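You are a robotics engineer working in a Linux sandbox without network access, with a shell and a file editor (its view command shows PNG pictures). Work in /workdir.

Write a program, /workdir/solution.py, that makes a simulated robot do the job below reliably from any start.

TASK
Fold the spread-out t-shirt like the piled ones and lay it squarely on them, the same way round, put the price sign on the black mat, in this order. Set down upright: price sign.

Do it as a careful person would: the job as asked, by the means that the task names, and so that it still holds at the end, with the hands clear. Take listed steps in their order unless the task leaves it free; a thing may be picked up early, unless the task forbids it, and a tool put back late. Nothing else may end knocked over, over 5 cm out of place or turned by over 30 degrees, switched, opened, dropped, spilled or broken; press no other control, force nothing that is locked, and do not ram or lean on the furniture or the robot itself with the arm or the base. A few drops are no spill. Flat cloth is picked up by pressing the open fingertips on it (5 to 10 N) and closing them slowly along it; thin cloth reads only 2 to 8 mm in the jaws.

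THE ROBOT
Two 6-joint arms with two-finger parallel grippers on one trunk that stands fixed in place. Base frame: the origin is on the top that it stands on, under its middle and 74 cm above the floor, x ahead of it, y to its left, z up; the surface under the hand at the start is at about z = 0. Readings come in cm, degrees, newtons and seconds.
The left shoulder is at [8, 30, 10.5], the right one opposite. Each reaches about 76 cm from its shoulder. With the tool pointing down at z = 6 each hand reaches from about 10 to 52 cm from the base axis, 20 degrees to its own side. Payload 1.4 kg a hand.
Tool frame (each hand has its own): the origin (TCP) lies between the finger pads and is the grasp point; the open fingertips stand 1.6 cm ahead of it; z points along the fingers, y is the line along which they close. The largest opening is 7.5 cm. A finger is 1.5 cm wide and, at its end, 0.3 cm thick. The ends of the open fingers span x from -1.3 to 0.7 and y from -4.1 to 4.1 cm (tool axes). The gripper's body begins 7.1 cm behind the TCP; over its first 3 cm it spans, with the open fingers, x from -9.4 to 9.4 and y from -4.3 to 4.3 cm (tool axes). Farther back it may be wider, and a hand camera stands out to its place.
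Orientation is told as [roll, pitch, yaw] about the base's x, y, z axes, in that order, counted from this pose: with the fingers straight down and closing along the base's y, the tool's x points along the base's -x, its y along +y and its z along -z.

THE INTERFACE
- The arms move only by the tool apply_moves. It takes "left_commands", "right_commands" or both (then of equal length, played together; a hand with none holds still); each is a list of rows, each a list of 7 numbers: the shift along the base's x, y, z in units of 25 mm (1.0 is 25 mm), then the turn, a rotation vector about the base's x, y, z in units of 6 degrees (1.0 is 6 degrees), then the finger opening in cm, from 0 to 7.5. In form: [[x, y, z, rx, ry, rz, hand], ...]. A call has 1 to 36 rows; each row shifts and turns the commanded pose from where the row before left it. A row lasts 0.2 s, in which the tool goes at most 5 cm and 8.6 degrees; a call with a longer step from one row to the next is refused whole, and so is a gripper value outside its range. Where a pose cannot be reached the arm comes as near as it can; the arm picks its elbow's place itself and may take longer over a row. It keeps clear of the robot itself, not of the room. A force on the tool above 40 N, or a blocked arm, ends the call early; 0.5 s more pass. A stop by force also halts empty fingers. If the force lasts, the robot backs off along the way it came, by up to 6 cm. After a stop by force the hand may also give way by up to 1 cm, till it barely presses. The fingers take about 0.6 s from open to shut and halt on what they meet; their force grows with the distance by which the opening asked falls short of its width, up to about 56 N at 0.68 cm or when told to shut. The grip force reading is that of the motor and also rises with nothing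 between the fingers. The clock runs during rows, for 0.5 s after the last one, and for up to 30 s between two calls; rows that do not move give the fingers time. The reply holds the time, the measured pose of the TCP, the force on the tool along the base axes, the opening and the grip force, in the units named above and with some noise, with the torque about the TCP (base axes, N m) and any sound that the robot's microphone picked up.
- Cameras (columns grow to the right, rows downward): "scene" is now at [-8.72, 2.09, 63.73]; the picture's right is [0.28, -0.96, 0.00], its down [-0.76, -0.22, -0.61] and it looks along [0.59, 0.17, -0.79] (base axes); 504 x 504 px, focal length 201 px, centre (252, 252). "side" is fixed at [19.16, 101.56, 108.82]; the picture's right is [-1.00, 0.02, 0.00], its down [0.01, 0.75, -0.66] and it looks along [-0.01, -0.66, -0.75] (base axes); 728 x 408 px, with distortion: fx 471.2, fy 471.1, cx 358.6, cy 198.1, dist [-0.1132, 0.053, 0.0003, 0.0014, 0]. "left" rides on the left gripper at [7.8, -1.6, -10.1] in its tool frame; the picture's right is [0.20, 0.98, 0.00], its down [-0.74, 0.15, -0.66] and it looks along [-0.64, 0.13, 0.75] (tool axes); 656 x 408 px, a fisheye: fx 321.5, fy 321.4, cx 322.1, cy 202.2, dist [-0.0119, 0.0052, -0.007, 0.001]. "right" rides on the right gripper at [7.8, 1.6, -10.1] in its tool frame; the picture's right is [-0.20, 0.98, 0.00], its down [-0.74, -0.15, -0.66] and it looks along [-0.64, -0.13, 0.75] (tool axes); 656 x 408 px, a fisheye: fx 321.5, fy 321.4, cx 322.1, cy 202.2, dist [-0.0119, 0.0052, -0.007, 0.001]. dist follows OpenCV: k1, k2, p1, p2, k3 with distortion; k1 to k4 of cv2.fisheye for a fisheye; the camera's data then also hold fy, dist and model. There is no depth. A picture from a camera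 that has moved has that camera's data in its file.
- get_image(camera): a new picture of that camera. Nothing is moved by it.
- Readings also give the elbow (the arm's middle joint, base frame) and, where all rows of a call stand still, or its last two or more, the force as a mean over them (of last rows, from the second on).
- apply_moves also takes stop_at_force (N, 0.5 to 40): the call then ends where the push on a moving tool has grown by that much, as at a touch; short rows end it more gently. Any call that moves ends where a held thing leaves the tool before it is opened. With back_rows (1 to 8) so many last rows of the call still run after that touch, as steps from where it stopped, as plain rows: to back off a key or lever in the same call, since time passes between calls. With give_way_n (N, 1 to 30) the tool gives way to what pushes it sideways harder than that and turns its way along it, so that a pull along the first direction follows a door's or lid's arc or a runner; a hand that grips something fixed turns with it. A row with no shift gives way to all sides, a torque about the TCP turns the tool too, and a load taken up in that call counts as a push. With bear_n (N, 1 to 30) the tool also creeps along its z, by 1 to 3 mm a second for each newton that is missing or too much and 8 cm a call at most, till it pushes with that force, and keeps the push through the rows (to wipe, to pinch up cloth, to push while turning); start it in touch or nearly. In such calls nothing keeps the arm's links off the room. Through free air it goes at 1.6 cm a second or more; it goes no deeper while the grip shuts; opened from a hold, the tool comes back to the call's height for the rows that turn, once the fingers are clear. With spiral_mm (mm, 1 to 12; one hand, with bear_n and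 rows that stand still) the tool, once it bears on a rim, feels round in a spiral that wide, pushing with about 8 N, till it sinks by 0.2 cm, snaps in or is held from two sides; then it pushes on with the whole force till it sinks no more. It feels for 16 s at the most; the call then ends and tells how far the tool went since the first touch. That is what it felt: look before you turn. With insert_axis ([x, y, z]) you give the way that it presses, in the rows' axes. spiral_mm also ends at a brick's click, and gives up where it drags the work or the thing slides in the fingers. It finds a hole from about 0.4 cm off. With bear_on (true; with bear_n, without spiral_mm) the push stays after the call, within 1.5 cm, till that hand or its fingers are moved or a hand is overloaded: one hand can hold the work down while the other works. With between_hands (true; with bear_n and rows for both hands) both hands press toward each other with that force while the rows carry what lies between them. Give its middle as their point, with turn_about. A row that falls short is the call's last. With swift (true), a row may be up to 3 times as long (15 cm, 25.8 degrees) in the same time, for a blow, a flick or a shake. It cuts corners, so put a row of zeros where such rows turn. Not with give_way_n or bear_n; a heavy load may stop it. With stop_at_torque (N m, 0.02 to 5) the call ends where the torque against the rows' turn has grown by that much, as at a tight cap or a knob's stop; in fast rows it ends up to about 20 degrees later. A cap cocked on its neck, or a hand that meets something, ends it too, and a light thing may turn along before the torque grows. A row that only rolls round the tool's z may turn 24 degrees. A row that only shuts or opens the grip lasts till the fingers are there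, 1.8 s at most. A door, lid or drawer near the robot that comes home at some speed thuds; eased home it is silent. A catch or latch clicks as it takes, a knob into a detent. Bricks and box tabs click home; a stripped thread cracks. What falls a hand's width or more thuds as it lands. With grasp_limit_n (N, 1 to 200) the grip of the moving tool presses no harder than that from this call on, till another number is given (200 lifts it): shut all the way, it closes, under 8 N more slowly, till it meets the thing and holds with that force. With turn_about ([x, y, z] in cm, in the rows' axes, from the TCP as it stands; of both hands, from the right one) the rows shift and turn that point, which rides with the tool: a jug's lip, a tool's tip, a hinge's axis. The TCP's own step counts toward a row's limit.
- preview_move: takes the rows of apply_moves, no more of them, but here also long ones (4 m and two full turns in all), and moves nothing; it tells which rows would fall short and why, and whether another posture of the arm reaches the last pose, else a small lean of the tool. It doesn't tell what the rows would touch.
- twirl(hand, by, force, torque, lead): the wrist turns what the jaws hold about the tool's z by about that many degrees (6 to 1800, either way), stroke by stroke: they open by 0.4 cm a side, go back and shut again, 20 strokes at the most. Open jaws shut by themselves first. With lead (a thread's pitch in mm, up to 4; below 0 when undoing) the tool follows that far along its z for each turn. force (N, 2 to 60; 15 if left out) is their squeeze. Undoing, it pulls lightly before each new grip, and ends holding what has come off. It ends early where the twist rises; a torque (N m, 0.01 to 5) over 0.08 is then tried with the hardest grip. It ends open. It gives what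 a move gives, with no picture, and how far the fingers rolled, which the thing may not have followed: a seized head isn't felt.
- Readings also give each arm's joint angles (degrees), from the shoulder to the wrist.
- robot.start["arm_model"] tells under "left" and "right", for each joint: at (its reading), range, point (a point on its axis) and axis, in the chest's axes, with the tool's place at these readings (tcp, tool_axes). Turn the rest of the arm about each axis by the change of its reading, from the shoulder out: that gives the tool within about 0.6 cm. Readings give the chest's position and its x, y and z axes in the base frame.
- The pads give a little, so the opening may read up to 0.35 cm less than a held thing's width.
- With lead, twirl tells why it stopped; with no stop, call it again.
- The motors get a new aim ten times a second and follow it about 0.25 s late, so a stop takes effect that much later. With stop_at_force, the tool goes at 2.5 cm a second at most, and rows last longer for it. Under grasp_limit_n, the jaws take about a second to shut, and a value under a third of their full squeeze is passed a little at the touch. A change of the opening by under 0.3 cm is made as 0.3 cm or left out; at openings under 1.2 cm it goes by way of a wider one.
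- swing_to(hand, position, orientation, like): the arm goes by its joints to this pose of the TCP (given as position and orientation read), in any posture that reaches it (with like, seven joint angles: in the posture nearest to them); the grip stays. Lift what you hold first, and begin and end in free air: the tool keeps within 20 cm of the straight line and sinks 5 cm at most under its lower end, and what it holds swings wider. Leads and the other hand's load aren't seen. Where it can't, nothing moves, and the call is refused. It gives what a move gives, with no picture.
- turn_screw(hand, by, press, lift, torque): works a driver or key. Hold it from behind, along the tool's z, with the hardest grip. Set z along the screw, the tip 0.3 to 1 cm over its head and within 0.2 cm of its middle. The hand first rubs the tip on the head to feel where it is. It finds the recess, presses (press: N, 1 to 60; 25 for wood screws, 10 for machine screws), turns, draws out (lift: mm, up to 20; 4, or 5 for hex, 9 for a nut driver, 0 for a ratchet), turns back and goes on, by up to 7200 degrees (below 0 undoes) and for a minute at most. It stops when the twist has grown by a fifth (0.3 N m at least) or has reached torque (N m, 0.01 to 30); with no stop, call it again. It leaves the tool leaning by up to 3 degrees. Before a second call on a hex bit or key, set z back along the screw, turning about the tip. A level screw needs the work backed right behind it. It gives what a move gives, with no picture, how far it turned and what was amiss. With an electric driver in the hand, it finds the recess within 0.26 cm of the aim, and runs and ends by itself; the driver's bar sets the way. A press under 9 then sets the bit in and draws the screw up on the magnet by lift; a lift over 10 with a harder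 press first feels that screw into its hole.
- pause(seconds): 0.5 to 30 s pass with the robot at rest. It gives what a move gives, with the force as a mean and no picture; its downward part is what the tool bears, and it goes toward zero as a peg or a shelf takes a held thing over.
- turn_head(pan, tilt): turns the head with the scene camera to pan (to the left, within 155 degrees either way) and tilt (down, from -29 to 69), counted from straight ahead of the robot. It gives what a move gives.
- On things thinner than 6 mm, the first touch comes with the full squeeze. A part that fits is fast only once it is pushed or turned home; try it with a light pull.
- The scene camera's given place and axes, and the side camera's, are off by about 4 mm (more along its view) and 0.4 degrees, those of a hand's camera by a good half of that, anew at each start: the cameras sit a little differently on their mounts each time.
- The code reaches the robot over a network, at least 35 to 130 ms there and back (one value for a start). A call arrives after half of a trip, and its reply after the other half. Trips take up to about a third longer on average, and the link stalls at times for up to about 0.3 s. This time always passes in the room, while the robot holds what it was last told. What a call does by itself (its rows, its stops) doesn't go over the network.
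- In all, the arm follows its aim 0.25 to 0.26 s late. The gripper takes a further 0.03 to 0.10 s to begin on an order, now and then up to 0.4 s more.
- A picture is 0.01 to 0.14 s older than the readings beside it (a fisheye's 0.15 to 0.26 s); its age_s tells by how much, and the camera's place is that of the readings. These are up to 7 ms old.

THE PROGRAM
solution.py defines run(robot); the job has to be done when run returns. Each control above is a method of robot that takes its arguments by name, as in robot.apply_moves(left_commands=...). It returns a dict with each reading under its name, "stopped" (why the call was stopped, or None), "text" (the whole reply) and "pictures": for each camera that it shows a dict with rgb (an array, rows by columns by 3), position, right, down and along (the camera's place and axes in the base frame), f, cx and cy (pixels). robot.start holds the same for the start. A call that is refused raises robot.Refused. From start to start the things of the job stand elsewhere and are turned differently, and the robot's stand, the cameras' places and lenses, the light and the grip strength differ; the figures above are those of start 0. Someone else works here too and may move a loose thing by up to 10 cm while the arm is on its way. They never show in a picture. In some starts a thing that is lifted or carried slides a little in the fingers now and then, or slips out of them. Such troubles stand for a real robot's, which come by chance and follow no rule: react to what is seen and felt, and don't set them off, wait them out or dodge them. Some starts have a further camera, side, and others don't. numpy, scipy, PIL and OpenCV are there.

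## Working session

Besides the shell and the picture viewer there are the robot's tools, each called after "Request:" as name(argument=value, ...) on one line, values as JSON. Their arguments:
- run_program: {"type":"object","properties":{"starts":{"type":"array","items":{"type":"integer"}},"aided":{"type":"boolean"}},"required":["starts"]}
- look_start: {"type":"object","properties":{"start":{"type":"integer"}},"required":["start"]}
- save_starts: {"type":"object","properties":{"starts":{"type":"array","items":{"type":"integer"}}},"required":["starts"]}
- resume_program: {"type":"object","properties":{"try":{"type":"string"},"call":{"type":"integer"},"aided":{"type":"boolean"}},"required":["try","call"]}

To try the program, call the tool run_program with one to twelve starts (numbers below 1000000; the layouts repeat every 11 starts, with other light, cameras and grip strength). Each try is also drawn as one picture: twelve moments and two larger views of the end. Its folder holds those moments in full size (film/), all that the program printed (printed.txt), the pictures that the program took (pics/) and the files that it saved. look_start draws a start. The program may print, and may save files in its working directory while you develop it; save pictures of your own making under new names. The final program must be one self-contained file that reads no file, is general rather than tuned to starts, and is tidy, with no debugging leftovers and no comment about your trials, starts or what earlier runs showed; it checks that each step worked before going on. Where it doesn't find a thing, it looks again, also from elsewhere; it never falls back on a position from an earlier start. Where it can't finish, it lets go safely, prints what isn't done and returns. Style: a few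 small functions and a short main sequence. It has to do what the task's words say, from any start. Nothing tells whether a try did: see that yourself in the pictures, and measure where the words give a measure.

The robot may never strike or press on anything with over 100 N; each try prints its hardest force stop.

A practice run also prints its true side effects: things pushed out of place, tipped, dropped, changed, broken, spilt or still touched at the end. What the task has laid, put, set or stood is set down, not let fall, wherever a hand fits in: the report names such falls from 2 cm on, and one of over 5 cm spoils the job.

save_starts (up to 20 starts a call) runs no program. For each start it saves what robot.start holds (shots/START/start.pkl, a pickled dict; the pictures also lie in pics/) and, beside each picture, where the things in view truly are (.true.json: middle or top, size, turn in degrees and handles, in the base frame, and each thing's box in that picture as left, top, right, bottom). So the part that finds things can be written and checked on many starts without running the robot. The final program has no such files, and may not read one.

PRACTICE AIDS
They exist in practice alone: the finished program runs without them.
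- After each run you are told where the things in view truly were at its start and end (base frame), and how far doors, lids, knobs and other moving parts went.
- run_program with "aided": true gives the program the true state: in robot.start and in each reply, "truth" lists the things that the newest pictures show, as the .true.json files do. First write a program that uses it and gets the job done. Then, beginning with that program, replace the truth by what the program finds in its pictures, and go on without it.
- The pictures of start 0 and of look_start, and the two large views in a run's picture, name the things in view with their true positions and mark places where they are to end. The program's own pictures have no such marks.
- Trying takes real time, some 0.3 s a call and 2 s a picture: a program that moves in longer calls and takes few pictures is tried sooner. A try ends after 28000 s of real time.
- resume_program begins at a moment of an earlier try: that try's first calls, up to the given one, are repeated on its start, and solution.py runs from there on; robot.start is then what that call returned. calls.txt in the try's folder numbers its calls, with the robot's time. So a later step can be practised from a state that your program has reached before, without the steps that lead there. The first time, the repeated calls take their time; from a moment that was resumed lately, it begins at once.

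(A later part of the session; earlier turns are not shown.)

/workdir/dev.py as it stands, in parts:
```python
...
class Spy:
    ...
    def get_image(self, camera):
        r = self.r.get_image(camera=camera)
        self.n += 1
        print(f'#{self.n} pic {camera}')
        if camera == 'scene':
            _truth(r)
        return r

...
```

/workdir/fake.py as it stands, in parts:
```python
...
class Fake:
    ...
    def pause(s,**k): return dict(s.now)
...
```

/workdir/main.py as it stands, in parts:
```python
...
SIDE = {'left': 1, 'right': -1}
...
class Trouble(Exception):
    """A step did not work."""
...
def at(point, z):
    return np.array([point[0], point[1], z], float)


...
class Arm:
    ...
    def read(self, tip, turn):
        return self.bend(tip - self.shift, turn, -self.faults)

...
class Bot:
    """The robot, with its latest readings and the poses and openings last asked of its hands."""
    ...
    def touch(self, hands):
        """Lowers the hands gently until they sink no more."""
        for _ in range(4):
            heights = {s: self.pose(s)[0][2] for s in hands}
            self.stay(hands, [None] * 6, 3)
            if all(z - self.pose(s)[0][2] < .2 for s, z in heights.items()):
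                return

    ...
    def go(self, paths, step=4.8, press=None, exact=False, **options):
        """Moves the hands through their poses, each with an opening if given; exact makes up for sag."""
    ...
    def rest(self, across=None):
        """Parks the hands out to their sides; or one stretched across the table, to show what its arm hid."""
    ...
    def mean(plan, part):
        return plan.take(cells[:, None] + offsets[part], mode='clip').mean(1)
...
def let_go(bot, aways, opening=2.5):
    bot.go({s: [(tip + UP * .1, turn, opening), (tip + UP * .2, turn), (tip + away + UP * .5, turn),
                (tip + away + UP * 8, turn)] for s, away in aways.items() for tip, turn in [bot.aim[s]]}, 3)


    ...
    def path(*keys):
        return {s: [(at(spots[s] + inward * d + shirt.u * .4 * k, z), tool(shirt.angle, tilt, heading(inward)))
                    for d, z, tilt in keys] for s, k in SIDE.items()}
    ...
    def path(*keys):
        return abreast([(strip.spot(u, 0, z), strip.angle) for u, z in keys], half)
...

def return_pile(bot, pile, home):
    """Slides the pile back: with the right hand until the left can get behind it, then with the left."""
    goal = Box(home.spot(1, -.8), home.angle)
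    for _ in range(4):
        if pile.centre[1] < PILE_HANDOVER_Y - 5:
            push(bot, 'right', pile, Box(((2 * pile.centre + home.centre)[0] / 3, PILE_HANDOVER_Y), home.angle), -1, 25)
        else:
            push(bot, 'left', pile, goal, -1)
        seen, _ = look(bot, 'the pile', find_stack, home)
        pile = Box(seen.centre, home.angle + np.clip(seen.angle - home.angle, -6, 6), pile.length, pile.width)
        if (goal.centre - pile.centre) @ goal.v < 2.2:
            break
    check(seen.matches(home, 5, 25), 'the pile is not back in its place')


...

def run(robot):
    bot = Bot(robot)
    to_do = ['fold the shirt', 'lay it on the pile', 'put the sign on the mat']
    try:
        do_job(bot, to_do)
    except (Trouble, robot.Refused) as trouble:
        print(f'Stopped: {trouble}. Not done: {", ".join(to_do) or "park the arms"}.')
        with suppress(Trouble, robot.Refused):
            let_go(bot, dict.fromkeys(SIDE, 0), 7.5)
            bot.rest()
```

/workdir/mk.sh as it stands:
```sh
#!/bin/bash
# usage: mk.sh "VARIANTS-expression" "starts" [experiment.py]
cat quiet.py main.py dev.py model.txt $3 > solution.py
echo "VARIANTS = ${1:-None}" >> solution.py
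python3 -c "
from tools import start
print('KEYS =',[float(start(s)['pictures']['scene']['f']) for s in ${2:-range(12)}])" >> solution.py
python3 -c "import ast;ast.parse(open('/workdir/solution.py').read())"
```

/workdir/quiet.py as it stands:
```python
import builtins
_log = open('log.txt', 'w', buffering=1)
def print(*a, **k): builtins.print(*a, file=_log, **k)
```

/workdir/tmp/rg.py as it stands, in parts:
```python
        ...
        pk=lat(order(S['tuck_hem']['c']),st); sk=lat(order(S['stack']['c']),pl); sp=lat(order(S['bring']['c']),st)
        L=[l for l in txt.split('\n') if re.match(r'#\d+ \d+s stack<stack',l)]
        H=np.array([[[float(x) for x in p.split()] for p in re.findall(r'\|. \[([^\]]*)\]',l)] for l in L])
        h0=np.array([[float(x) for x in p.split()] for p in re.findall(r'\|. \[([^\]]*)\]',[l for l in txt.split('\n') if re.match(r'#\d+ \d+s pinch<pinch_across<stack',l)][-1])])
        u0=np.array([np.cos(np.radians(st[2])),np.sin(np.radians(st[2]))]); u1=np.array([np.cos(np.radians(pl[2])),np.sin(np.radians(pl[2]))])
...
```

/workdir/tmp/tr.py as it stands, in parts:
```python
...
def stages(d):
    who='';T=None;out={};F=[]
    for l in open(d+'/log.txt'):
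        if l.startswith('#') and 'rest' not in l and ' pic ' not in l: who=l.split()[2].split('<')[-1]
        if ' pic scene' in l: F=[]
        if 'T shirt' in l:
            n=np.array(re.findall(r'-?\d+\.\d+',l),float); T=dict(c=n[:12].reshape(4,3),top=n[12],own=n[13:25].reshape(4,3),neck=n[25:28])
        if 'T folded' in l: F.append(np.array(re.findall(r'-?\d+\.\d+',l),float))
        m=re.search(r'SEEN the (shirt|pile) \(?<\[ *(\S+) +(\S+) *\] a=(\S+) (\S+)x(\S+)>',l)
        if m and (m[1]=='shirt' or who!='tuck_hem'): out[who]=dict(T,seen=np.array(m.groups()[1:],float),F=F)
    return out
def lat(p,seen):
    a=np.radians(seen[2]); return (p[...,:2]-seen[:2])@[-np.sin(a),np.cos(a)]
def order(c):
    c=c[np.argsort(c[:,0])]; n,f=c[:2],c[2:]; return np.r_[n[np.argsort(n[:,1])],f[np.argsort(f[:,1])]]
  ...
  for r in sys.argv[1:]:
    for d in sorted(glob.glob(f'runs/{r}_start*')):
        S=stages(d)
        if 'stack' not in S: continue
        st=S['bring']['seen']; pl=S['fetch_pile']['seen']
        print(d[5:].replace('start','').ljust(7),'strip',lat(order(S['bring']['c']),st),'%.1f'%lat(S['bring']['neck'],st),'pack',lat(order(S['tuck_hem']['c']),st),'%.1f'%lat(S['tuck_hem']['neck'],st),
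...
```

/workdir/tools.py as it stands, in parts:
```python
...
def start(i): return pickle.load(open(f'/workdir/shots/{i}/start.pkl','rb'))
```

View /workdir/tmp/z.png

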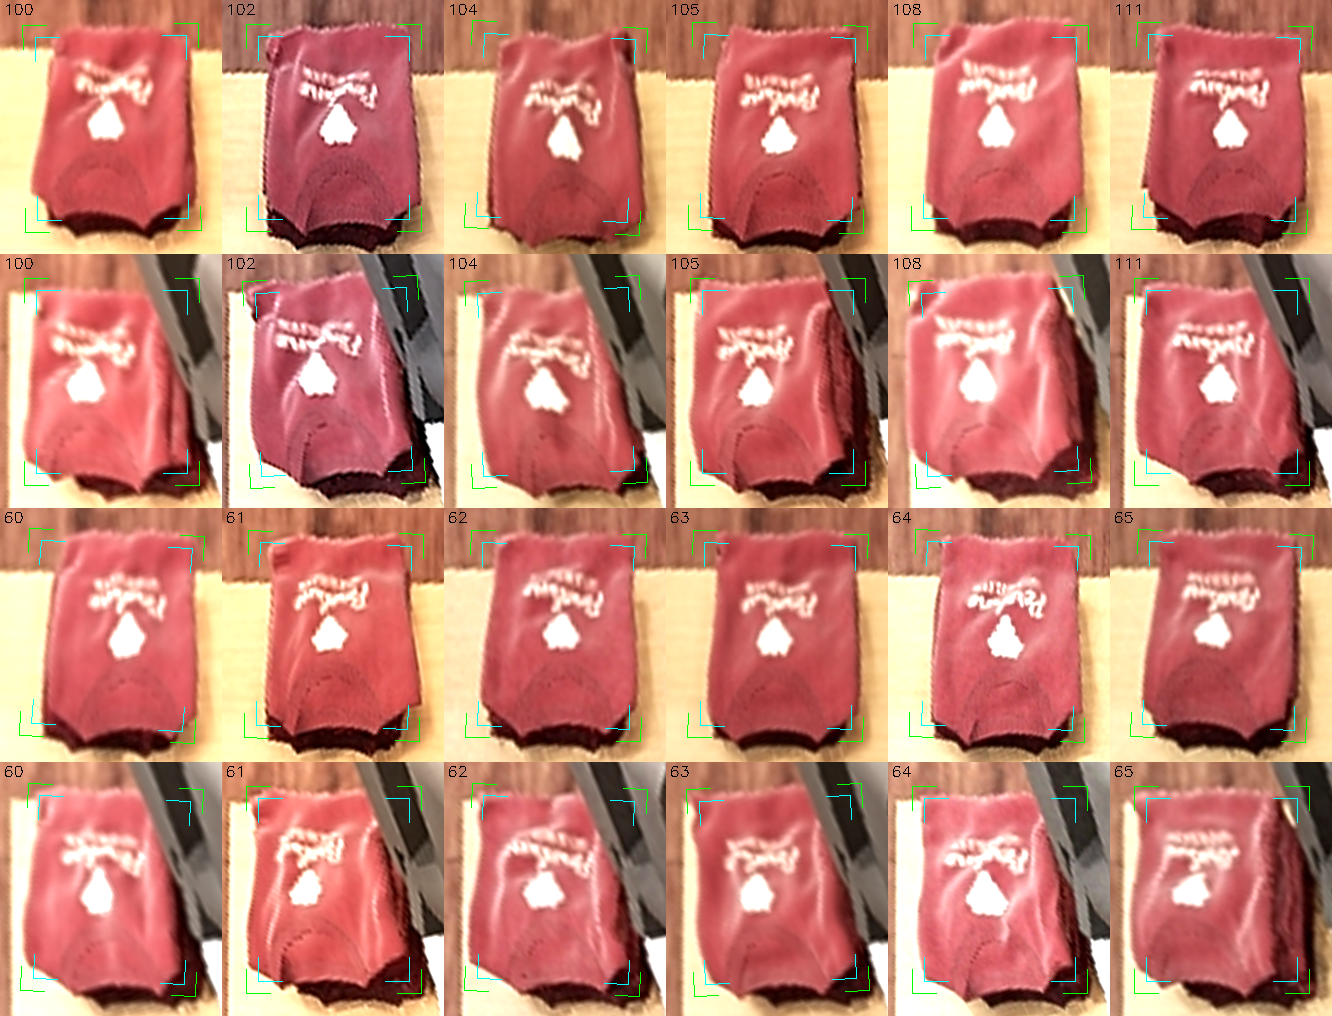

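```bash
cd /workdir; cat tmp/tr.py; cat > tmp/lat.py <<'EOF'
import sys; sys.path.insert(0,'tmp')
from tr import *
rows=[]
for r in sys.argv[1:]:
    for d in sorted(glob.glob(f'runs/{r}_start*')):
        S=stages(d)
        if 'return_pile' not in S: continue
        txt=open(d+'/log.txt').read()
        def frame(R):
            F=sorted(R['F'],key=lambda f:-f[2]); top=F[0]; a=np.radians(top[3]-90); U=np.array([np.cos(a),np.sin(a)]); return top,U,np.array([-U[1],U[0]])
        R=S['return_pile']; top,U,V=frame(R)
        c=(order(R['c'])[:,:2]-top[:2])@V; n=(R['neck'][:2]-top[:2])@V
        B=S['fetch_pile']; 
        if len(B['F'])<2: continue
        t0,U0,V0=frame(B)
        c0=(order(B['c'])[:,:2]-t0[:2])@V0; n0=(B['neck'][:2]-t0[:2])@V0
        seen=B['seen']; 
        K=S['stack']; t1,U1,V1=frame(K) if len(K['F'])>1 else (t0,U0,V0)
        c1=(order(K['c'])[:,:2]-t1[:2])@V1
        hands=[[np.array(p.split(),float) for p in re.findall(r'\|. \[([^\]]*)\]',l)] for l in txt.split('\n') if re.match(r'#\d+ \d+s stack<stack',l)][-1]
        pin=[[np.array(p.split(),float) for p in re.findall(r'\|. \[([^\]]*)\]',l)] for l in txt.split('\n') if re.match(r'#\d+ \d+s pinch<pinch_across<stack',l)][-1]
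        h=((hands[0]+hands[1])[:2]/2-t0[:2])@V0; h0=((pin[0]+pin[1])[:2]/2-t0[:2])@V0
        sk=(hands[0]-hands[1])[:2]@U0; sk0=(pin[0]-pin[1])[:2]@U0
        row=[c[:2].mean(),c[2:].mean(),n,c1[:2].mean(),c0[:2].mean(),c0[2:].mean(),n0,t0[3]-90,seen[2],(seen[:2]-t0[:2])@V0,h0,h,sk0,sk,t1[3]-t0[3],(t1[:2]-t0[:2])@V0]
        rows.append(row); print(d[5:].replace('start','').ljust(7),' '.join('%5.1f'%x for x in row))
names='near far neck near1 near0 far0 neck0 tang sang serr h0 h sk0 sk dturn dv'.split()
print(' '*7,' '.join('%5s'%x for x in names))
A=np.array(rows); np.save('tmp/lat.npy',A)
print(' '*7,' '.join('%5.1f'%x for x in A.mean(0))); print(' '*7,' '.join('%5.1f'%x for x in A.std(0)))
print('corr   ',' '.join('%5.2f'%np.corrcoef(A[:,0],A[:,i])[0,1] for i in range(A.shape[1])))
EOF
python3 tmp/lat.py 038 040 044
```

```text
import sys,re,glob,numpy as np
np.set_printoptions(precision=1,suppress=True,linewidth=200)
def stages(d):
    who='';T=None;out={};F=[]
    for l in open(d+'/log.txt'):
        if l.startswith('#') and 'rest' not in l and ' pic ' not in l: who=l.split()[2].split('<')[-1]
        if ' pic scene' in l: F=[]
        if 'T shirt' in l:
            n=np.array(re.findall(r'-?\d+\.\d+',l),float); T=dict(c=n[:12].reshape(4,3),top=n[12],own=n[13:25].reshape(4,3),neck=n[25:28])
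        if 'T folded' in l: F.append(np.array(re.findall(r'-?\d+\.\d+',l),float))
        m=re.search(r'SEEN the (shirt|pile) \(?<\[ *(\S+) +(\S+) *\] a=(\S+) (\S+)x(\S+)>',l)
        if m and (m[1]=='shirt' or who!='tuck_hem'): out[who]=dict(T,seen=np.array(m.groups()[1:],float),F=F)
    return out
def lat(p,seen):
    a=np.radians(seen[2]); return (p[...,:2]-seen[:2])@[-np.sin(a),np.cos(a)]
def order(c):
    c=c[np.argsort(c[:,0])]; n,f=c[:2],c[2:]; return np.r_[n[np.argsort(n[:,1])],f[np.argsort(f[:,1])]]
if __name__=='__main__':
  for r in sys.argv[1:]:
    for d in sorted(glob.glob(f'runs/{r}_start*')):
        S=stages(d)
        if 'stack' not in S: continue
        st=S['bring']['seen']; pl=S['fetch_pile']['seen']
        print(d[5:].replace('start','').ljust(7),'strip',lat(order(S['bring']['c']),st),'%.1f'%lat(S['bring']['neck'],st),'pack',lat(order(S['tuck_hem']['c']),st),'%.1f'%lat(S['tuck_hem']['neck'],st),
              'pile a%.1f v%.1f'%(pl[2]-st[2],lat(pl,st)),'stack',lat(order(S['stack']['c']),pl),'%.1f'%lat(S['stack']['neck'],pl))
         near   far  neck near1 near0  far0 neck0  tang  sang  serr    h0     h   sk0    sk dturn    dv/workdir/tmp/lat.py:29: RuntimeWarning: Mean of empty slice.
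  print(' '*7,' '.join('%5.1f'%x for x in A.mean(0))); print(' '*7,' '.join('%5.1f'%x for x in A.std(0)))
numpy/_core/_methods.py:144: RuntimeWarning: invalid value encountered in scalar divide
  ret = ret.dtype.type(ret / rcount)
Traceback (most recent call last):
  File "/workdir/tmp/lat.py", line 29, in <module>
    print(' '*7,' '.join('%5.1f'%x for x in A.mean(0))); print(' '*7,' '.join('%5.1f'%x for x in A.std(0)))
                                            ~~~~~~^^^
TypeError: 'numpy.float64' object is not iterable
```

```bash
cd /workdir; sed -n '/tuck_hem |/,/return_pile/p' runs/044_start65/log.txt | cut -c1-200 | tail -48; python3 tmp/tr.py 040 044
```

```text
    T folded [43.1, 52.9, 1.0] 89.0 0
  SEEN the shirt <[20.9 11.2] a=-5.2 22.9x17.1>
#96 193s rest<look<look |l [14.6 57.5 14.8] k0 t1 F[-2 -5 -4] g2.52 |r [ 19.6 -56.1  13.8] k-0 t4 F[ 1 -4  1] g2.52
#99 pic scene
    T shirt [[31.7, 1.9, 2.1], [32.5, 17.9, 2.6], [11.9, 21.0, 0.9], [11.3, 3.5, 0.1]] 4.7 own [[28.0, 5.6, 0.1], [29.7, 14.0, 0.1], [20.8, 8.3, 0.6], [21.4, 14.6, 0.1]] neck [10.6, 13.1, 0.2]
    T price  [0.3, -15.2, 3.0] 38.0 0
    T folded [44.2, 52.2, 3.1] 91.0 0
    T folded [43.1, 52.9, 1.0] 89.0 0
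  SEEN the pile <[43.8 52.7] a=1.6 22.0x17.5>
#100 198s push<fetch_pile |l [43.  66.2  4.5] k0 t19 F[-7 -6 -3] g7.50
#101 199s push<fetch_pile |l [43.9 67.3  3.9] k-1 t21 F[-1 -1  2] g7.50
#102 201s touch<push<fetch_pile |l [43.9 67.4  1.7] k-1 t20 F[2 2 2] g7.50
#103 203s touch<push<fetch_pile |l [44.  67.4  1.2] k-1 t21 F[6 5 6] g7.50
#104 205s touch<push<fetch_pile |l [44.  67.4  1.3] k-1 t21 F[3 3 6] g7.50
#105 206s push<fetch_pile |l [44.1 67.1  1.3] k-2 t20 F[ 9 10  4] g7.50
#106 207s push<fetch_pile |l [43.4 63.5  1.2] k-2 t16 F[6 9 2] g7.50
#107 209s push<fetch_pile |l [43.3 59.6  1.1] k-3 t8 F[ 5 12  2] g7.50
#108 210s push<fetch_pile |l [43.3 53.6  0.8] k-1 t4 F[6 8 3] g7.50
#109 212s push<fetch_pile |l [43.6 50.6  0.7] k-0 t3 F[6 7 3] g7.50
#110 213s push<fetch_pile |l [44.  46.8  0.6] k0 t2 F[5 7 2] g7.50
#111 214s push<fetch_pile |l [44.5 42.8  0.5] k0 t2 F[5 5 2] g7.50
#112 215s push<fetch_pile |l [45.  39.   0.5] k0 t2 F[6 5 1] g7.50
#113 217s push<fetch_pile |l [45.4 34.8  0.5] k0 t1 F[ 4  2 -1] g7.50
#114 218s push<fetch_pile |l [45.8 31.2  0.5] k0 t1 F[2 1 1] g7.50
#115 219s push<fetch_pile |l [45.9 27.2  0.6] k0 t1 F[-5  1 -2] g7.50
#116 221s push<fetch_pile |l [46.5 23.3  1.1] k-1 t1 F[-6  2  0] g7.50
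#117 222s push<fetch_pile |l [46.7 19.4  1.1] k-1 t1 F[-7  2  0] g7.50
#118 224s push<fetch_pile |l [47.4 22.8 12.8] k-4 t4 F[-1 -1 -2] g7.50
#119 227s rest<look<look |l [15.2 57.8 14.5] k0 t1 F[1 5 3] g7.50 |r [ 19.5 -55.8  13.9] k0 t3 F[ 1 -2  0] g2.52
#122 pic scene
    T shirt [[31.7, 1.9, 2.1], [32.5, 17.9, 2.6], [11.9, 21.0, 0.9], [11.3, 3.5, 0.1]] 4.7 own [[28.0, 5.6, 0.1], [29.7, 14.0, 0.1], [20.8, 8.3, 0.6], [21.4, 14.6, 0.1]] neck [10.6, 13.1, 0.2]
    T price  [0.3, -15.2, 3.0] 38.0 0
  SEEN the pile <[46.8  9.7] a=-2.1 21.8x17.3>
#123 235s pinch<pinch_across<stack |l [30.2 17.2 11.5] k-2 t30 F[5 0 2] g7.50 |r [29.   3.3 11.3] k0 t17 F[-5 -5 -3] g2.52
#124 236s pinch<pinch_across<stack |l [29.9 17.   5. ] k-1 t31 F[0 0 2] g4.51 |r [29.1  3.5  5. ] k0 t17 F[-1  0  2] g4.51
#125 238s pinch<pinch_across<stack |l [30.7 16.7  2.5] k-0 t31 F[0 1 2] g4.51 |r [29.6  4.3  2.4] k-0 t18 F[0 0 1] g4.51
#126 240s pinch<pinch_across<stack |l [30.9 16.4  1.8] k1 t32 F[-1  2  8] g4.51 |r [29.7  4.6  1.7] k-1 t19 F[1 1 8] g4.51
#127 253s pinch<pinch_across<stack |l [31.  15.9  1.9] k1 t33 F[-1  1  7] g0.76 |r [29.8  5.   1.5] k-1 t20 F[-1 -2  4] g0.76
#128 254s pinch<pinch_across<stack |l [31.  15.9  1.9] k1 t33 F[-1  2  6] g0.76 |r [29.8  5.   1.5] k-1 t20 F[-1 -1  5] g0.76
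#129 258s stack<stack |l [48.8 14.5  8.6] k1 t32 F[-9  1 -4] g0.76 |r [47.7  2.4  8.5] k-9 t28 F[-7 -3 -2] g0.73
#130 259s stack<stack |l [54.8 14.7  6.9] k2 t32 F[-5  0  0] g0.76 |r [54.8  2.9  6.8] k-17 t37 F[1 1 2] g0.73
#131 261s let_go<stack<stack |l [56.5 14.6 13. ] k10 t37 F[ 2  0 -2] g2.46 |r [56.5  2.5 11.5] k-22 t43 F[-1  0 -2] g2.52
#132 266s rest<look<look |l [14.9 57.9 14.6] k1 t1 F[1 6 3] g2.46 |r [ 19.7 -56.2  13.8] k-0 t4 F[ 3 -4  2] g2.52
#135 pic scene
    T shirt [[57.4, 0.4, 5.9], [57.4, 16.7, 6.1], [38.0, 19.8, 4.9], [36.3, 2.0, 5.3]] 8.0 own [[39.5, 5.1, 5.1], [40.4, 14.4, 5.2], [45.2, 6.3, 5.2], [45.1, 12.6, 5.9]] neck [36.5, 11.9, 4.3]
    T price  [0.3, -15.2, 3.0] 38.0 0
  SEEN the pile (<[47.   9.5] a=-2.1 22.0x17.5>, np.float64(0.8931215445823515))
#136 274s push<return_pile |r [45.6 -5.3  4.5] k1 t24 F[1 0 1] g7.50
040_100 strip [-10.    9.4  -8.9   9.4] -0.5 pack [-9.3 10.2 -8.8  8.6] 0.3 pile a0.8 v-0.1 stack [-11.3   9.8 -10.1   7.9] -0.9
040_101 strip [-8.5  8.9 -8.9  9.2] -0.9 pack [-7.8 10.1 -8.7  8. ] 0.1 pile a0.6 v0.0 stack [-10.8   8.   -8.7   7.6] -2.1
040_102 strip [-8.7  9.  -8.6  9.2] -0.6 pack [-9.   9.3 -8.   8.4] -0.3 pile a0.9 v0.4 stack [-12.3   8.5  -9.1   7.8] -1.8
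040_103 strip [-9.2  7.9 -9.8  8.3] 0.1 pack [-8.1  9.6 -9.1  7.3] 1.6 pile a-0.2 v0.1 stack [-10.8   8.  -10.4   5.8] 0.1
040_104 strip [-6.   9.3 -8.9  9.4] -0.5 pack [-5.7  9.6 -8.7  8.5] -0.1 pile a0.5 v0.3 stack [-11.1   8.5  -9.3   7.9] -1.6
040_105 strip [-8.7  9.2 -8.   9.2] 0.7 pack [-8.9  9.6 -8.5  8.3] 0.7 pile a-0.1 v0.7 stack [-11.3   7.7  -9.7   7.2] -1.6
040_106 strip [-8.5  8.9 -8.3  8.8] 0.3 pack [-8.7  9.4 -8.7  8.7] 0.2 pile a1.2 v0.2 stack [-9.5  9.  -9.3  7.7] -0.6
040_107 strip [-7.9  9.8 -8.  10.3] 0.7 pack [-7.9 10.  -7.6  9.3] 0.9 pile a1.0 v-0.1 stack [-11.2   6.9  -8.4   8.6] -2.5
040_108 strip [-9.1  7.9 -8.7  8.4] -0.6 pack [-9.6  4.7 -8.3  7.6] -0.7 pile a0.8 v0.3 stack [-12.7   5.3  -9.7   6.4] -3.3
040_109 strip [-9.   8.1 -8.7  9. ] 0.4 pack [-8.5  9.1 -8.3  7.9] 1.2 pile a0.8 v0.2 stack [-10.3   8.4  -9.3   7.6] -0.3
040_110 strip [-7.7  9.  -7.4  9.7] 0.7 pack [-8.3  9.6 -8.3  8.7] 0.9 pile a0.4 v-0.1 stack [-10.8   7.3  -8.3   8.1] -1.1
040_111 strip [-9.   9.6 -8.4 10.1] -0.4 pack [-9.4  9.9 -7.8  9.3] -0.7 pile a0.1 v0.1 stack [-10.3   9.   -9.1   7.8] -1.8
044_100 strip [-8.6  8.5 -9.2  9.2] -0.2 pack [-8.7  9.2 -8.7  7.5] 0.3 pile a0.7 v0.0 stack [-10.4   9.3  -9.9   7.3] 1.3
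044_102 strip [-8.5  8.8 -8.5  9.6] 0.4 pack [-8.8  8.9 -8.2  8.6] 0.5 pile a1.6 v0.3 stack [-10.7   7.5  -8.9   8.2] -1.0
044_104 strip [-8.2  8.4 -8.   9.1] -0.1 pack [-9.1  8.5 -9.2  7.3] -0.4 pile a0.5 v0.3 stack [-11.1   7.3  -9.1   7.2] -2.3
044_105 strip [-8.4  8.9 -7.7  9.2] 0.2 pack [-8.6  9.  -7.9  7.9] 0.3 pile a0.2 v0.5 stack [-10.3   7.9  -8.9   7.4] -0.8
044_108 strip [-9.6  7.4 -8.9  8.2] -0.2 pack [-9.1  8.2 -8.5  7.4] 0.6 pile a0.4 v0.3 stack [-11.3   8.4 -10.    6. ] -0.5
044_111 strip [-8.9  9.4 -8.4  9.7] -0.3 pack [-9.9  9.7 -7.7  8.8] -0.9 pile a0.7 v-0.0 stack [-9.4  9.3 -8.8  8.4] -1.4
044_60  strip [-8.2  8.  -8.6  8.8] -1.4 pack [-7.7  8.5 -8.8  7.4] -0.7 pile a1.2 v0.2 stack [-11.1   6.3 -10.5   5.9] -3.1
044_61  strip [-8.7  8.2 -8.7  9.6] 1.1 pack [-9.   9.1 -7.5  9.1] 1.4 pile a1.1 v0.2 stack [-10.4   8.   -7.9   8.9] 0.4
044_62  strip [-7.6  8.2 -8.2  9.2] -0.2 pack [-7.8  8.4 -8.5  8.7] -0.1 pile a0.0 v0.3 stack [-9.9  8.6 -9.1  7.5] -1.0
044_63  strip [-9.3  7.8 -9.   9.4] 0.1 pack [-8.7  8.7 -9.3  8.4] 0.9 pile a0.1 v0.1 stack [-9.9  8.  -9.8  7.6] -0.0
044_64  strip [-5.3  8.9 -7.6  9.7] 0.3 pack [-8.3  8.7 -6.9  8.9] -0.1 pile a0.9 v0.5 stack [-10.    7.9  -7.8   8.1] -0.7
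044_65  strip [-8.8  8.7 -8.2  9.3] 0.7 pack [-8.2  9.3 -8.3  7.7] 1.4 pile a1.9 v0.5 stack [-8.1  9.8 -8.9  7.4] 1.8
```

```bash
cd /workdir; for s in 100 111 62 65; do echo == $s; sed -n '/SEEN the black/,$p' runs/044_start$s/log.txt | grep -v "T shirt\|T folded\|pic \|rest<" | cut -c1-125 | head -34; done
```

```text
== 100
  SEEN the black mat <[21.2 47.2] a=90.0 0.0x0.0>
    T price  [5.8, -14.6, 3.0] 131.0 0
  sign <[  5.5 -14. ] a=129.0 0.0x0.0> 0.00
  SEEN the upright sign <[  5.5 -14. ] a=129.0 0.0x0.0>
  GRIP left [  5.5 -14.    2. ] 0 20
#182 321s take_sign<move_sign |l [  4.8 -13.8  13.8] k-2 t20 F[-1  9 -4] g7.49
#183 323s take_sign<move_sign |l [  5.1 -13.2   7.2] k1 t18 F[-1 -6  2] g7.49
  sign <[  5.8 -14.5] a=129.0 0.0x0.0> 0.00
#186 327s take_sign<move_sign |l [  5.4 -14.1   3.7] k-1 t20 F[-1 -1  2] g7.49
#187 328s take_sign<move_sign |l [  5.3 -14.3   3.6] k-1 t21 F[-1  0  3] g7.49 STOP None time_s: 328.0 left_position: [5.98, 
#188 330s take_sign<move_sign |l [  5.4 -14.3   3.6] k-1 t21 F[0 1 4] g3.16
#189 335s carry_sign<move_sign |l [24.1 12.6  5.4] k1 t19 F[ 2 -4  1] g3.16
#190 339s carry_sign<move_sign |l [24.3 47.2  6. ] k-5 t20 F[ 0 -5  3] g3.12
#191 340s carry_sign<move_sign |l [24.2 47.2  5.9] k-5 t20 F[ 3 -6 19] g3.12
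#192 342s touch<carry_sign<move_sign |l [24.2 47.3  5.9] k-5 t20 F[ 1 -6  6] g3.12
#193 345s move_sign |l [24.7 48.  13.6] k-4 t20 F[ 0  0 -3] g7.49
    T price  [24.6, 45.9, 3.2] -92.0 0
  sign <[24.8 46. ] a=90.0 0.0x0.0> 0.00
  SEEN the upright sign <[24.8 46. ] a=90.0 0.0x0.0>
  GRIP left [24.8 46.   2. ] 0 0
#200 358s take_sign<move_sign |l [25.3 46.6 13.8] k2 t2 F[3 4 2] g7.49
#201 360s take_sign<move_sign |l [24.9 46.2  8. ] k2 t2 F[1 3 2] g7.49
  sign <[25.  46.8] a=87.0 0.0x0.0> 0.00
#204 365s take_sign<move_sign |l [24.9 46.2  2.3] k1 t1 F[-1  2  2] g7.49
#205 367s take_sign<move_sign |l [25.  46.3  2.3] k1 t1 F[1 1 4] g3.16
#206 368s carry_sign<move_sign |l [22.  47.7  5. ] k2 t2 F[5 3 0] g3.16
#207 369s carry_sign<move_sign |l [21.7 47.4  3.5] k1 t1 F[3 0 2] g3.16
#208 371s touch<carry_sign<move_sign |l [21.8 47.6  2.4] k1 t1 F[1 0 2] g3.16
#209 373s touch<carry_sign<move_sign |l [21.8 47.7  2.4] k1 t1 F[2 0 5] g3.16
#210 375s move_sign |l [22.4 47.9 13.7] k2 t2 F[ 0  0 -2] g7.49
    T price  [21.5, 47.1, 3.2] -90.0 0
  sign <[21.5 47.2] a=90.0 0.0x0.0> 0.00
  SEEN the upright sign <[21.5 47.2] a=90.0 0.0x0.0>
#215 387s rest |l [15.2 57.7 14.9] k2 t2 F[1 3 0] g7.49 |r [ 18.7 -55.7  14.2] k-0 t1 F[ 2 -2  1] g7.49
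== 111
  SEEN the black mat <[20.5 46.2] a=90.0 0.0x0.0>
    T price  [5.8, -14.6, 3.0] 131.0 0
  sign <[  5.2 -14.5] a=132.0 0.0x0.0> 0.00
  SEEN the upright sign <[  5.2 -14.5] a=132.0 0.0x0.0>
  GRIP left [  5.9 -13.9   2. ] 0 20
#188 356s take_sign<move_sign |l [  4.8 -13.4  14. ] k-1 t20 F[ 0  8 -4] g7.46
#189 357s take_sign<move_sign |l [  4.9 -13.2   6.9] k1 t18 F[ 0 -8  2] g7.46
  sign <[  5.2 -15. ] a=132.0 0.0x0.0> 0.00
#192 362s take_sign<move_sign |l [  5.7 -14.5   4. ] k-1 t21 F[ 0 -1  2] g7.46
#193 363s take_sign<move_sign |l [  5.7 -14.5   3.6] k-1 t21 F[-2  0  3] g7.46 STOP None time_s: 362.7 left_position: [6.84, 
#194 365s take_sign<move_sign |l [  5.8 -14.6   3.6] k-2 t21 F[0 3 3] g3.13
#195 369s carry_sign<move_sign |l [22.7 11.   5.4] k2 t20 F[ 2 -4  0] g3.13
#196 374s carry_sign<move_sign |l [21.1 46.1  5.4] k1 t19 F[-1 -1 -1] g3.13
#197 375s carry_sign<move_sign |l [20.9 46.   3.7] k1 t19 F[ 1 -2  2] g3.13
#198 377s touch<carry_sign<move_sign |l [21.1 46.1  3.5] k1 t19 F[ 0 -1  7] g3.13
#199 379s touch<carry_sign<move_sign |l [21.1 46.2  3.5] k1 t19 F[ 0 -2  5] g3.13
#200 381s move_sign |l [21.7 46.2 14. ] k2 t19 F[-2  0 -3] g7.46
    T price  [21.0, 44.6, 3.2] -90.0 0
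  sign <[20.5 44. ] a=90.0 0.0x0.0> 0.00
  SEEN the upright sign <[20.5 44. ] a=90.0 0.0x0.0>
  GRIP left [20.5 44.   2. ] 0 0
#207 396s take_sign<move_sign |l [20.6 44.2 14.6] k1 t1 F[1 2 1] g7.46
#208 397s take_sign<move_sign |l [20.5 44.1  9. ] k2 t2 F[0 2 3] g7.46
  sign <[21.2 45.5] a=90.0 0.0x0.0> 0.00
#211 402s take_sign<move_sign |l [21.2 44.1  2. ] k1 t1 F[-1  1  3] g7.46
#212 404s take_sign<move_sign |l [21.2 44.2  2. ] k1 t1 F[-1  0  4] g3.13
#213 406s carry_sign<move_sign |l [20.6 46.   5. ] k2 t2 F[-2 -4 -3] g3.13
#214 407s carry_sign<move_sign |l [20.8 46.4  3.7] k2 t2 F[ 2 -1  1] g3.13
#215 409s touch<carry_sign<move_sign |l [20.9 46.6  2.5] k1 t1 F[1 0 2] g3.13
#216 411s touch<carry_sign<move_sign |l [20.9 46.6  2. ] k1 t1 F[1 0 5] g3.13
#217 412s touch<carry_sign<move_sign |l [20.9 46.6  2. ] k1 t1 F[1 0 5] g3.13
#218 415s move_sign |l [21.4 46.8 13.9] k2 t2 F[-1  0 -4] g7.50
    T price  [20.8, 46.9, 3.2] -90.0 0
  sign <[20.2 46. ] a=90.0 0.0x0.0> 0.00
== 62
  SEEN the black mat <[20.8 47. ] a=90.0 0.0x0.0>
    T price  [2.7, -16.4, 3.0] 53.0 0
  sign <[  2.2 -16.5] a=54.0 0.0x0.0> 0.00
  SEEN the upright sign <[  2.2 -16.5] a=54.0 0.0x0.0>
  GRIP left [  3.8 -14.4   2. ] -2.6 35
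#317 341s take_sign<move_sign |l [  3.5 -13.8  13.4] k-1 t34 F[-2  7 -4] g7.48
#318 342s take_sign<move_sign |l [  3.4 -14.4   8.5] k0 t35 F[0 0 1] g7.48
  sign None 0.00
#321 346s move_sign |l [  3.4 -15.3  13.6] k2 t37 F[ 0  4 -2] g7.50
    T price  [2.7, -16.4, 3.0] 53.0 0
  sign <[  2.2 -16.5] a=54.0 0.0x0.0> 0.00
  SEEN the upright sign <[  2.2 -16.5] a=54.0 0.0x0.0>
  GRIP left [  2.3 -14.9   3.5] -1.3 35
#412 368s take_sign<move_sign |l [  2.2 -14.3  13.5] k-1 t34 F[ 0  7 -4] g7.50
#413 370s take_sign<move_sign |l [  2.  -15.    8.7] k1 t35 F[0 0 3] g7.50
  sign None 0.00
#416 374s take_sign<move_sign |l [  2.1 -14.9   3.5] k1 t35 F[-1  0  3] g7.50
#417 376s take_sign<move_sign |l [  2.1 -15.1   3.5] k1 t36 F[-1  1  3] g3.16
#418 380s carry_sign<move_sign |l [20.1 10.1  6.3] k0 t35 F[ 1 -3  1] g3.16
#419 385s carry_sign<move_sign |l [20.2 44.9  5.5] k1 t34 F[-3  0 -4] g3.16
#420 386s carry_sign<move_sign |l [20.3 45.   4.3] k0 t34 F[ 0 -1  1] g3.16
#421 388s touch<carry_sign<move_sign |l [20.4 45.1  2.8] k0 t34 F[ 1 -2  5] g3.16
#422 390s touch<carry_sign<move_sign |l [20.5 45.2  2.8] k0 t34 F[ 0 -2  5] g3.16
#423 392s move_sign |l [20.6 45.1 14.4] k-1 t35 F[-3  0 -3] g7.50
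    T price  [20.5, 45.7, 3.2] -90.0 0
  sign <[20.2 45.8] a=90.0 0.0x0.0> 0.00
  SEEN the upright sign <[20.2 45.8] a=90.0 0.0x0.0>
#428 404s rest |l [14.7 57.7 15.3] k0 t3 F[ 1  0 -1] g7.50 |r [ 19.4 -55.9  14.2] k-0 t6 F[0 0 0] g7.50
== 65
  SEEN the black mat <[21.  47.2] a=90.0 0.0x0.0>
    T price  [0.3, -15.2, 3.0] 38.0 0
  sign <[  0.  -15.2] a=39.0 0.0x0.0> 0.00
  SEEN the upright sign <[  0.  -15.2] a=39.0 0.0x0.0>
  GRIP left [ -0.6 -14.6   2. ] 0 20
#189 356s take_sign<move_sign |l [ -0.6 -14.9  14.2] k1 t20 F[ 1 10 -5] g7.48
#190 358s take_sign<move_sign |l [ -0.6 -14.3   6.7] k-1 t18 F[ -2 -10   2] g7.48
  sign None 0.00
#193 362s move_sign |l [ -0.8 -15.5  14.8] k1 t20 F[ 1 10 -4] g7.50
    T price  [0.3, -15.2, 3.0] 38.0 0
  sign <[  0.  -15.2] a=39.0 0.0x0.0> 0.00
  SEEN the upright sign <[  0.  -15.2] a=39.0 0.0x0.0>
  GRIP left [ -0.6 -14.6   2. ] 0 20
#207 381s take_sign<move_sign |l [ -0.7 -15.2  14.3] k1 t21 F[-1  9 -5] g7.50
#208 383s take_sign<move_sign |l [ -0.7 -14.3   6.8] k-1 t18 F[ -2 -10   1] g7.50
  sign None 0.00
#211 387s take_sign<move_sign |l [ -0.6 -14.7   2.6] k-0 t19 F[-1 -7  0] g7.50
#212 388s take_sign<move_sign |l [ -0.6 -14.5   2.2] k-1 t19 F[-2 -8  3] g7.50
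#213 390s take_sign<move_sign |l [ -0.5 -14.8   2.1] k0 t19 F[-1 -4  1] g3.14
#214 396s carry_sign<move_sign |l [19.6  7.6  4.8] k-1 t19 F[ 0 -3  0] g3.14
#215 401s carry_sign<move_sign |l [21.1 46.7  4.7] k-0 t20 F[-1 -2 -1] g3.14
#216 402s carry_sign<move_sign |l [21.  46.6  3.2] k-0 t19 F[1 0 1] g3.14
#217 404s touch<carry_sign<move_sign |l [21.1 46.8  1.7] k-0 t19 F[1 0 2] g3.14
#218 406s touch<carry_sign<move_sign |l [21.  46.7  1.1] k-0 t19 F[ 0 -1  8] g3.14
#219 408s touch<carry_sign<move_sign |l [21.1 46.7  1.1] k-0 t19 F[-1  0  4] g3.14
#220 411s move_sign |l [21.4 46.6 14.4] k-1 t20 F[-2 -1 -4] g7.48
    T price  [20.4, 45.9, 3.2] -90.0 0
  sign <[20.2 46.2] a=90.0 0.0x0.0> 0.00
  SEEN the upright sign <[20.2 46.2] a=90.0 0.0x0.0>
#225 423s rest |l [14.8 57.5 15.6] k0 t1 F[ 0 -1 -1] g7.48 |r [ 19.5 -55.9  14.1] k-0 t3 F[ 0 -2  1] g7.50
```

```bash
cd /workdir; ls runs/044_start100 runs/044_start100/film; sed -n 180,200p runs/044_start100/calls.txt | cut -c1-250; grep "^#187" runs/044_start100/log.txt
cat > x9.py <<'EOF'


def experiment(robot):
    print(robot.start['text'])
    r = robot.pause(seconds=.5)
    print(r['text'])
    for cam in 'scene', 'left', 'side':
        try:
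            r = robot.get_image(camera=cam)
            print(cam, [t for t in r.get('truth') or [] if 'sign' in t['name']])
        except Exception as e:
            print(cam, e)
EOF
./mk.sh "None" "[0]" x9.py
```

```text
runs/044_start100:
calls.txt
film
film.png
log.txt
pics
printed.txt
solution.py

runs/044_start100/film:
00_0s.png
01_36s.png
02_52s.png
03_82s.png
04_113s.png
05_137s.png
06_176s.png
07_208s.png
08_268s.png
09_327s.png
10_351s.png
11_387s.png
180 316.1 s preview_move
181 316.2 s preview_move
182 321.2 s apply_moves
183 322.8 s apply_moves
184 323.8 s pause
185 323.9 s get_image
186 327.2 s apply_moves
187 328.0 s apply_moves
188 329.8 s apply_moves
189 334.7 s apply_moves
190 339.3 s apply_moves
191 340.5 s apply_moves
192 342.2 s apply_moves
193 344.6 s apply_moves
194 349.0 s apply_moves
195 350.1 s turn_head
196 351.1 s pause
197 351.3 s get_image
198 356.5 s apply_moves
199 356.6 s preview_move
200 358.5 s apply_moves
#187 328s take_sign<move_sign |l [  5.3 -14.3   3.6] k-1 t21 F[-1  0  3] g7.49 STOP None time_s: 328.0 left_position: [5.98, -14.42, 4.95] left_orientation: [-0.1, -20.6, -51.5] left_wrist_force: [-1.3, 0.4, 2.6] left_wrist_torque: [0.07, 0.07, 0.0] left_opening: 7.49 left_grasp_force: 0.
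```

Request:
resume_program(try="044_start100", call=190, aided=true)

```text
start 100: the program ran to its end; ended at 341 s after 4 calls; force stops 0; side effects: tee price is still touched; picture: runs/045_start100/film.png
truly, at the start (base frame, cm): red t-shirt middle [29.6, 3.5, 0.2], its own corners (two of the hem, then the upper outer ends) [[55.4, -8.7, 0.2], [49.3, 24.1, 0.2], [13.7, 26.2, 0.2], [22.9, -23.4, 0.3]], the middle of its top edge [9.7, -0.2, 0.2], 100% lying open; price sign middle [5.8, -14.6, 3.0], turned 131.0 degrees; black mat top [21.0, 47.0, 0.2], turned 90.0 degrees; folded red t-shirt middle [44.2, 52.2, 3.1], turned 91.0 degrees; folded red t-shirt middle [43.1, 52.9, 1.0], turned 89.0 degrees
truly, at the end (base frame, cm): red t-shirt middle [44.2, 52.1, 5.3], its own corners (two of the hem, then the upper outer ends) [[34.2, 47.8, 5.0], [35.4, 54.4, 5.1], [39.8, 48.9, 5.3], [41.8, 53.9, 5.1]], the middle of its top edge [33.3, 54.3, 4.3], 29% lying open; price sign middle [24.2, 45.9, 3.5], turned -92.0 degrees; folded red t-shirt middle [42.5, 51.2, 1.0], turned 91.0 degrees; folded red t-shirt middle [44.2, 51.9, 3.1], turned 91.0 degrees
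```

```bash
cd /workdir; cut -c1-900 runs/045_start100/log.txt; ls runs/045_start100/pics runs/045_start100/film
```

```text
{}
time_s: 339.3
left_position: [23.57, 45.86, 7.2]
left_orientation: [-3.8, -19.4, 89.0]
left_wrist_force: [0.6, -4.2, 2.7]
left_wrist_torque: [0.0, -0.2, -0.17]
left_opening: 3.12
left_grasp_force: 58.1
left_joint angles: [-41.5, -15.2, 0.0, 129.4, 49.6, 101.5, 45.2]
left_elbow: [2.31, 26.69, 36.0]
right_position: [18.43, -56.52, 15.81]
right_orientation: [0.3, -2.5, -62.7]
right_wrist_force: [1.5, -1.0, -0.3]
right_wrist_torque: [-0.01, -0.01, -0.02]
right_opening: 7.49
right_grasp_force: 0.1
right_joint angles: [-64.8, 12.4, 0.0, 82.9, 82.2, 89.6, -2.1]
right_elbow: [9.3, -36.89, 36.31]
left joints allow a turn about the tool's z of: [180.0, -70.0]
chest position: [-0.01, 0.01, 10.49]
chest axes: [[1.0, 0.0, 0.0], [0.0, 1.0, 0.0001], [0.0, -0.0001, 1.0]]
head pan, tilt: [19.4, 57.1]
time_s: 340.4
left_position: [23.56, 45.89, 7.2]
left_orientation: [-3.8, -19.4, 89.3]
left_wrist_force: [0.3, -4.1, 2.6]
left_mean force: [0.09, -4.59, 2.19]
left_wrist_torque: [0.02, -0.2, -0.19]
left_opening: 3.12
left_grasp_force: 58.1
left_joint angles: [-41.5, -15.2, 0.0, 129.4, 49.7, 101.6, 45.5]
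left_elbow: [2.29, 26.8, 36.0]
right_position: [18.43, -56.52, 15.81]
right_orientation: [0.3, -2.5, -62.7]
right_wrist_force: [0.5, -1.1, 0.1]
right_mean force: [0.87, -2.15, 0.14]
right_wrist_torque: [-0.04, -0.02, 0.04]
right_opening: 7.49
right_grasp_force: 0.0
right_joint angles: [-64.8, 12.4, 0.0, 82.9, 82.2, 89.6, -2.1]
right_elbow: [9.3, -36.89, 36.31]
chest position: [-0.01, 0.01, 10.49]
chest axes: [[1.0, 0.0, 0.0], [0.0, 1.0, 0.0001], [0.0, -0.0001, 1.0]]
head pan, tilt: [19.4, 57.1]
#2 pic scene
    T shirt [[53.5, 42.6, 5.0], [53.6, 60.4, 4.8], [34.3, 62.3, 5.2], [34.7, 42.1, 4.7]] 7.5 own [[34.2, 47.8, 5.0], [35.4, 54.4, 5.1], [39.8, 48.9, 5.3], [41.8, 53.9, 5.1]] neck [33.3, 54.3, 4.3]
    T price  [24.2, 45.9, 3.5] -92.0 7
    T folded [42.5, 51.2, 1.0] 91.0 0
    T folded [44.2, 51.9, 3.1] 91.0 0
scene [{'name': 'price sign', 'centre': [24.2, 45.9, 3.5], 'size': [8.0, 3.2, 6.0], 'yaw': -92.0, 'tilt': 7, 'foot_top_z': [0.2, 6.8]}]
#3 pic left
left [{'name': 'price sign', 'centre': [24.2, 45.9, 3.5], 'size': [8.0, 3.2, 6.0], 'yaw': -92.0, 'tilt': 7, 'foot_top_z': [0.2, 6.7]}]
#4 pic side
side [{'name': 'price sign', 'centre': [24.2, 45.9, 3.5], 'size': [8.0, 3.2, 6.0], 'yaw': -92.0, 'tilt': 7, 'foot_top_z': [0.2, 6.7]}]
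runs/045_start100/film:
00_0s.png
01_21s.png
02_50s.png
03_67s.png
04_87s.png
05_113s.png
06_137s.png
07_180s.png
08_213s.png
09_253s.png
10_316s.png
11_341s.png

runs/045_start100/pics:
228_scene.json
228_scene.png
229_left.json
229_left.png
230_side.json
230_side.png
```

View /workdir/runs/045_start100/film.png

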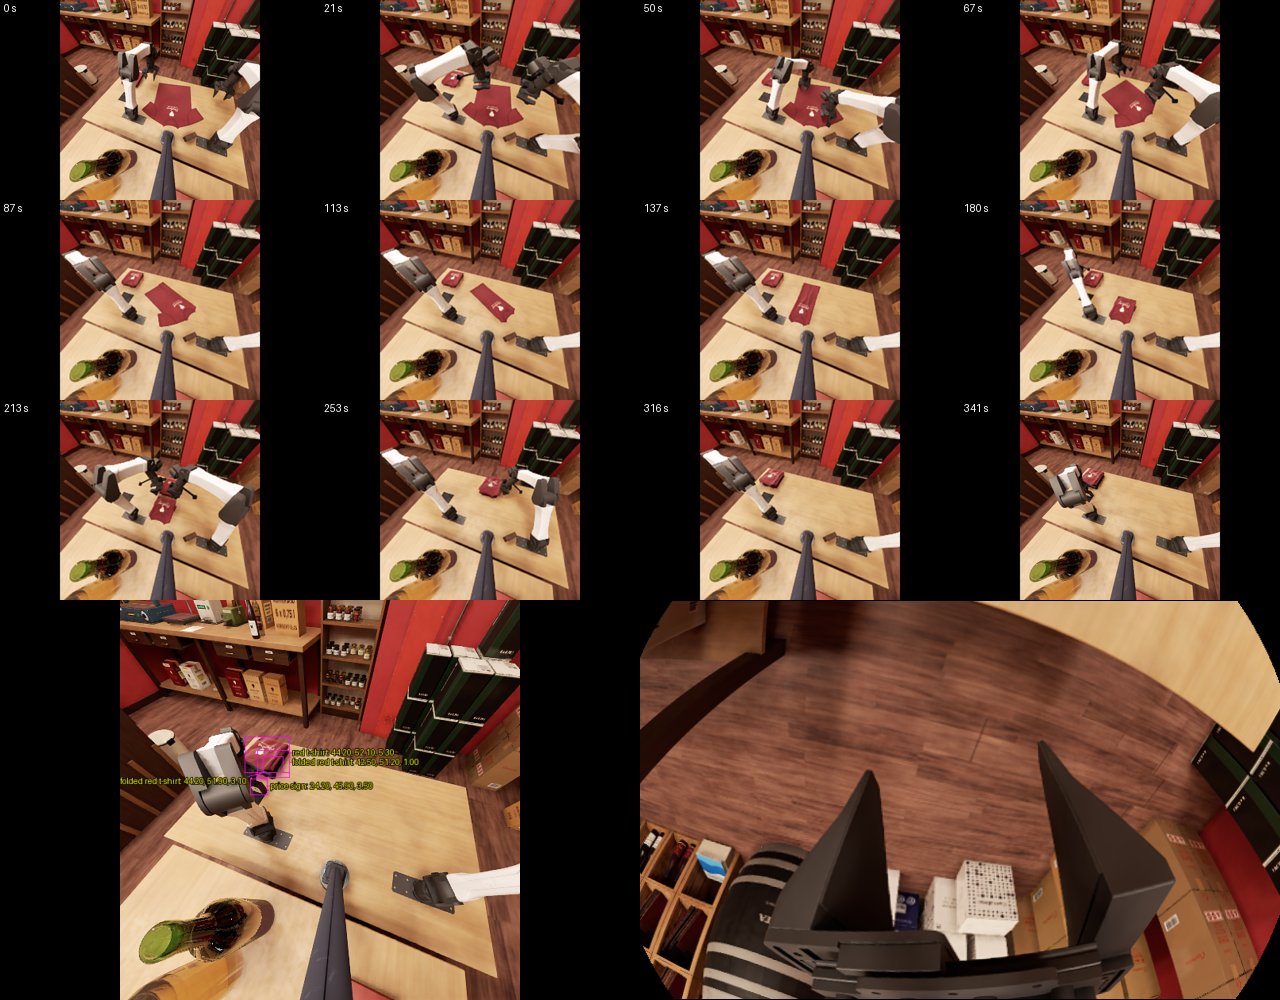

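```bash
cd /workdir
python3 - <<'EOF'
s=open('main.py').read()
def rep(a,b):
    global s
    assert s.count(a)==1,a
    s=s.replace(a,b)
rep('''def run(robot):
    bot = Bot(robot)
''','''def give_up(bot):
    """Sets down whatever the hands hold, lets go and parks them."""
    shut = {s: bot.aim[s] for s in SIDE if bot.grip[s] == 0}
    if shut:
        bot.go({s: [(at(tip, min(tip[2], 8)), turn)] for s, (tip, turn) in shut.items()}, 2)
        bot.touch(shut)
    let_go(bot, dict.fromkeys(SIDE, 0), 7.5)
    bot.rest()


def run(robot):
    bot = Bot(robot)
''')
rep('''    except (Trouble, robot.Refused) as trouble:
''','''    except Exception as trouble:
''')
rep('''            let_go(bot, dict.fromkeys(SIDE, 0), 7.5)
            bot.rest()
''','''            give_up(bot)
''')
open('main.py','w').write(s)
EOF
tail -42 main.py
cat > x10.py <<'EOF'


def carry(bot, paths, step, exact=False):
    bot.go(paths, step, exact=exact)
    raise Trouble('forced failure')
EOF
./mk.sh "None" "[0]" x10.py
```

```text
            break
    check(seen.matches(home, 5, 25), 'the pile is not back in its place')


def do_job(bot, to_do):
    calibrate(bot)
    sign = move_sign(bot, None, Box(*SIGN_ASIDE), lambda place: apart(place, SIDE_FOLDS[0]) > 33)
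    shirt, pile = look(bot, 'the shirt or the pile', find_shirt_and_pile)
    packet = fold_shirt(bot, shirt, pile.width)
    to_do.remove('fold the shirt')

    home = look(bot, 'the pile', find_garment, pile, PILE)
    pile = fetch_pile(bot, home, packet)
    stack(bot, packet, pile)
    return_pile(bot, pile, home)
    to_do.remove('lay it on the pile')

    mat = look(bot, 'the black mat', find_mat, across='left')
    move_sign(bot, sign, mat, lambda place: apart(place, mat.centre) < 1.7)
    to_do.remove('put the sign on the mat')
    bot.rest()


def give_up(bot):
    """Sets down whatever the hands hold, lets go and parks them."""
    shut = {s: bot.aim[s] for s in SIDE if bot.grip[s] == 0}
    if shut:
        bot.go({s: [(at(tip, min(tip[2], 8)), turn)] for s, (tip, turn) in shut.items()}, 2)
        bot.touch(shut)
    let_go(bot, dict.fromkeys(SIDE, 0), 7.5)
    bot.rest()


def run(robot):
    bot = Bot(robot)
    to_do = ['fold the shirt', 'lay it on the pile', 'put the sign on the mat']
    try:
        do_job(bot, to_do)
    except Exception as trouble:
        print(f'Stopped: {trouble}. Not done: {", ".join(to_do) or "park the arms"}.')
        with suppress(Trouble, robot.Refused):
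            give_up(bot)
```

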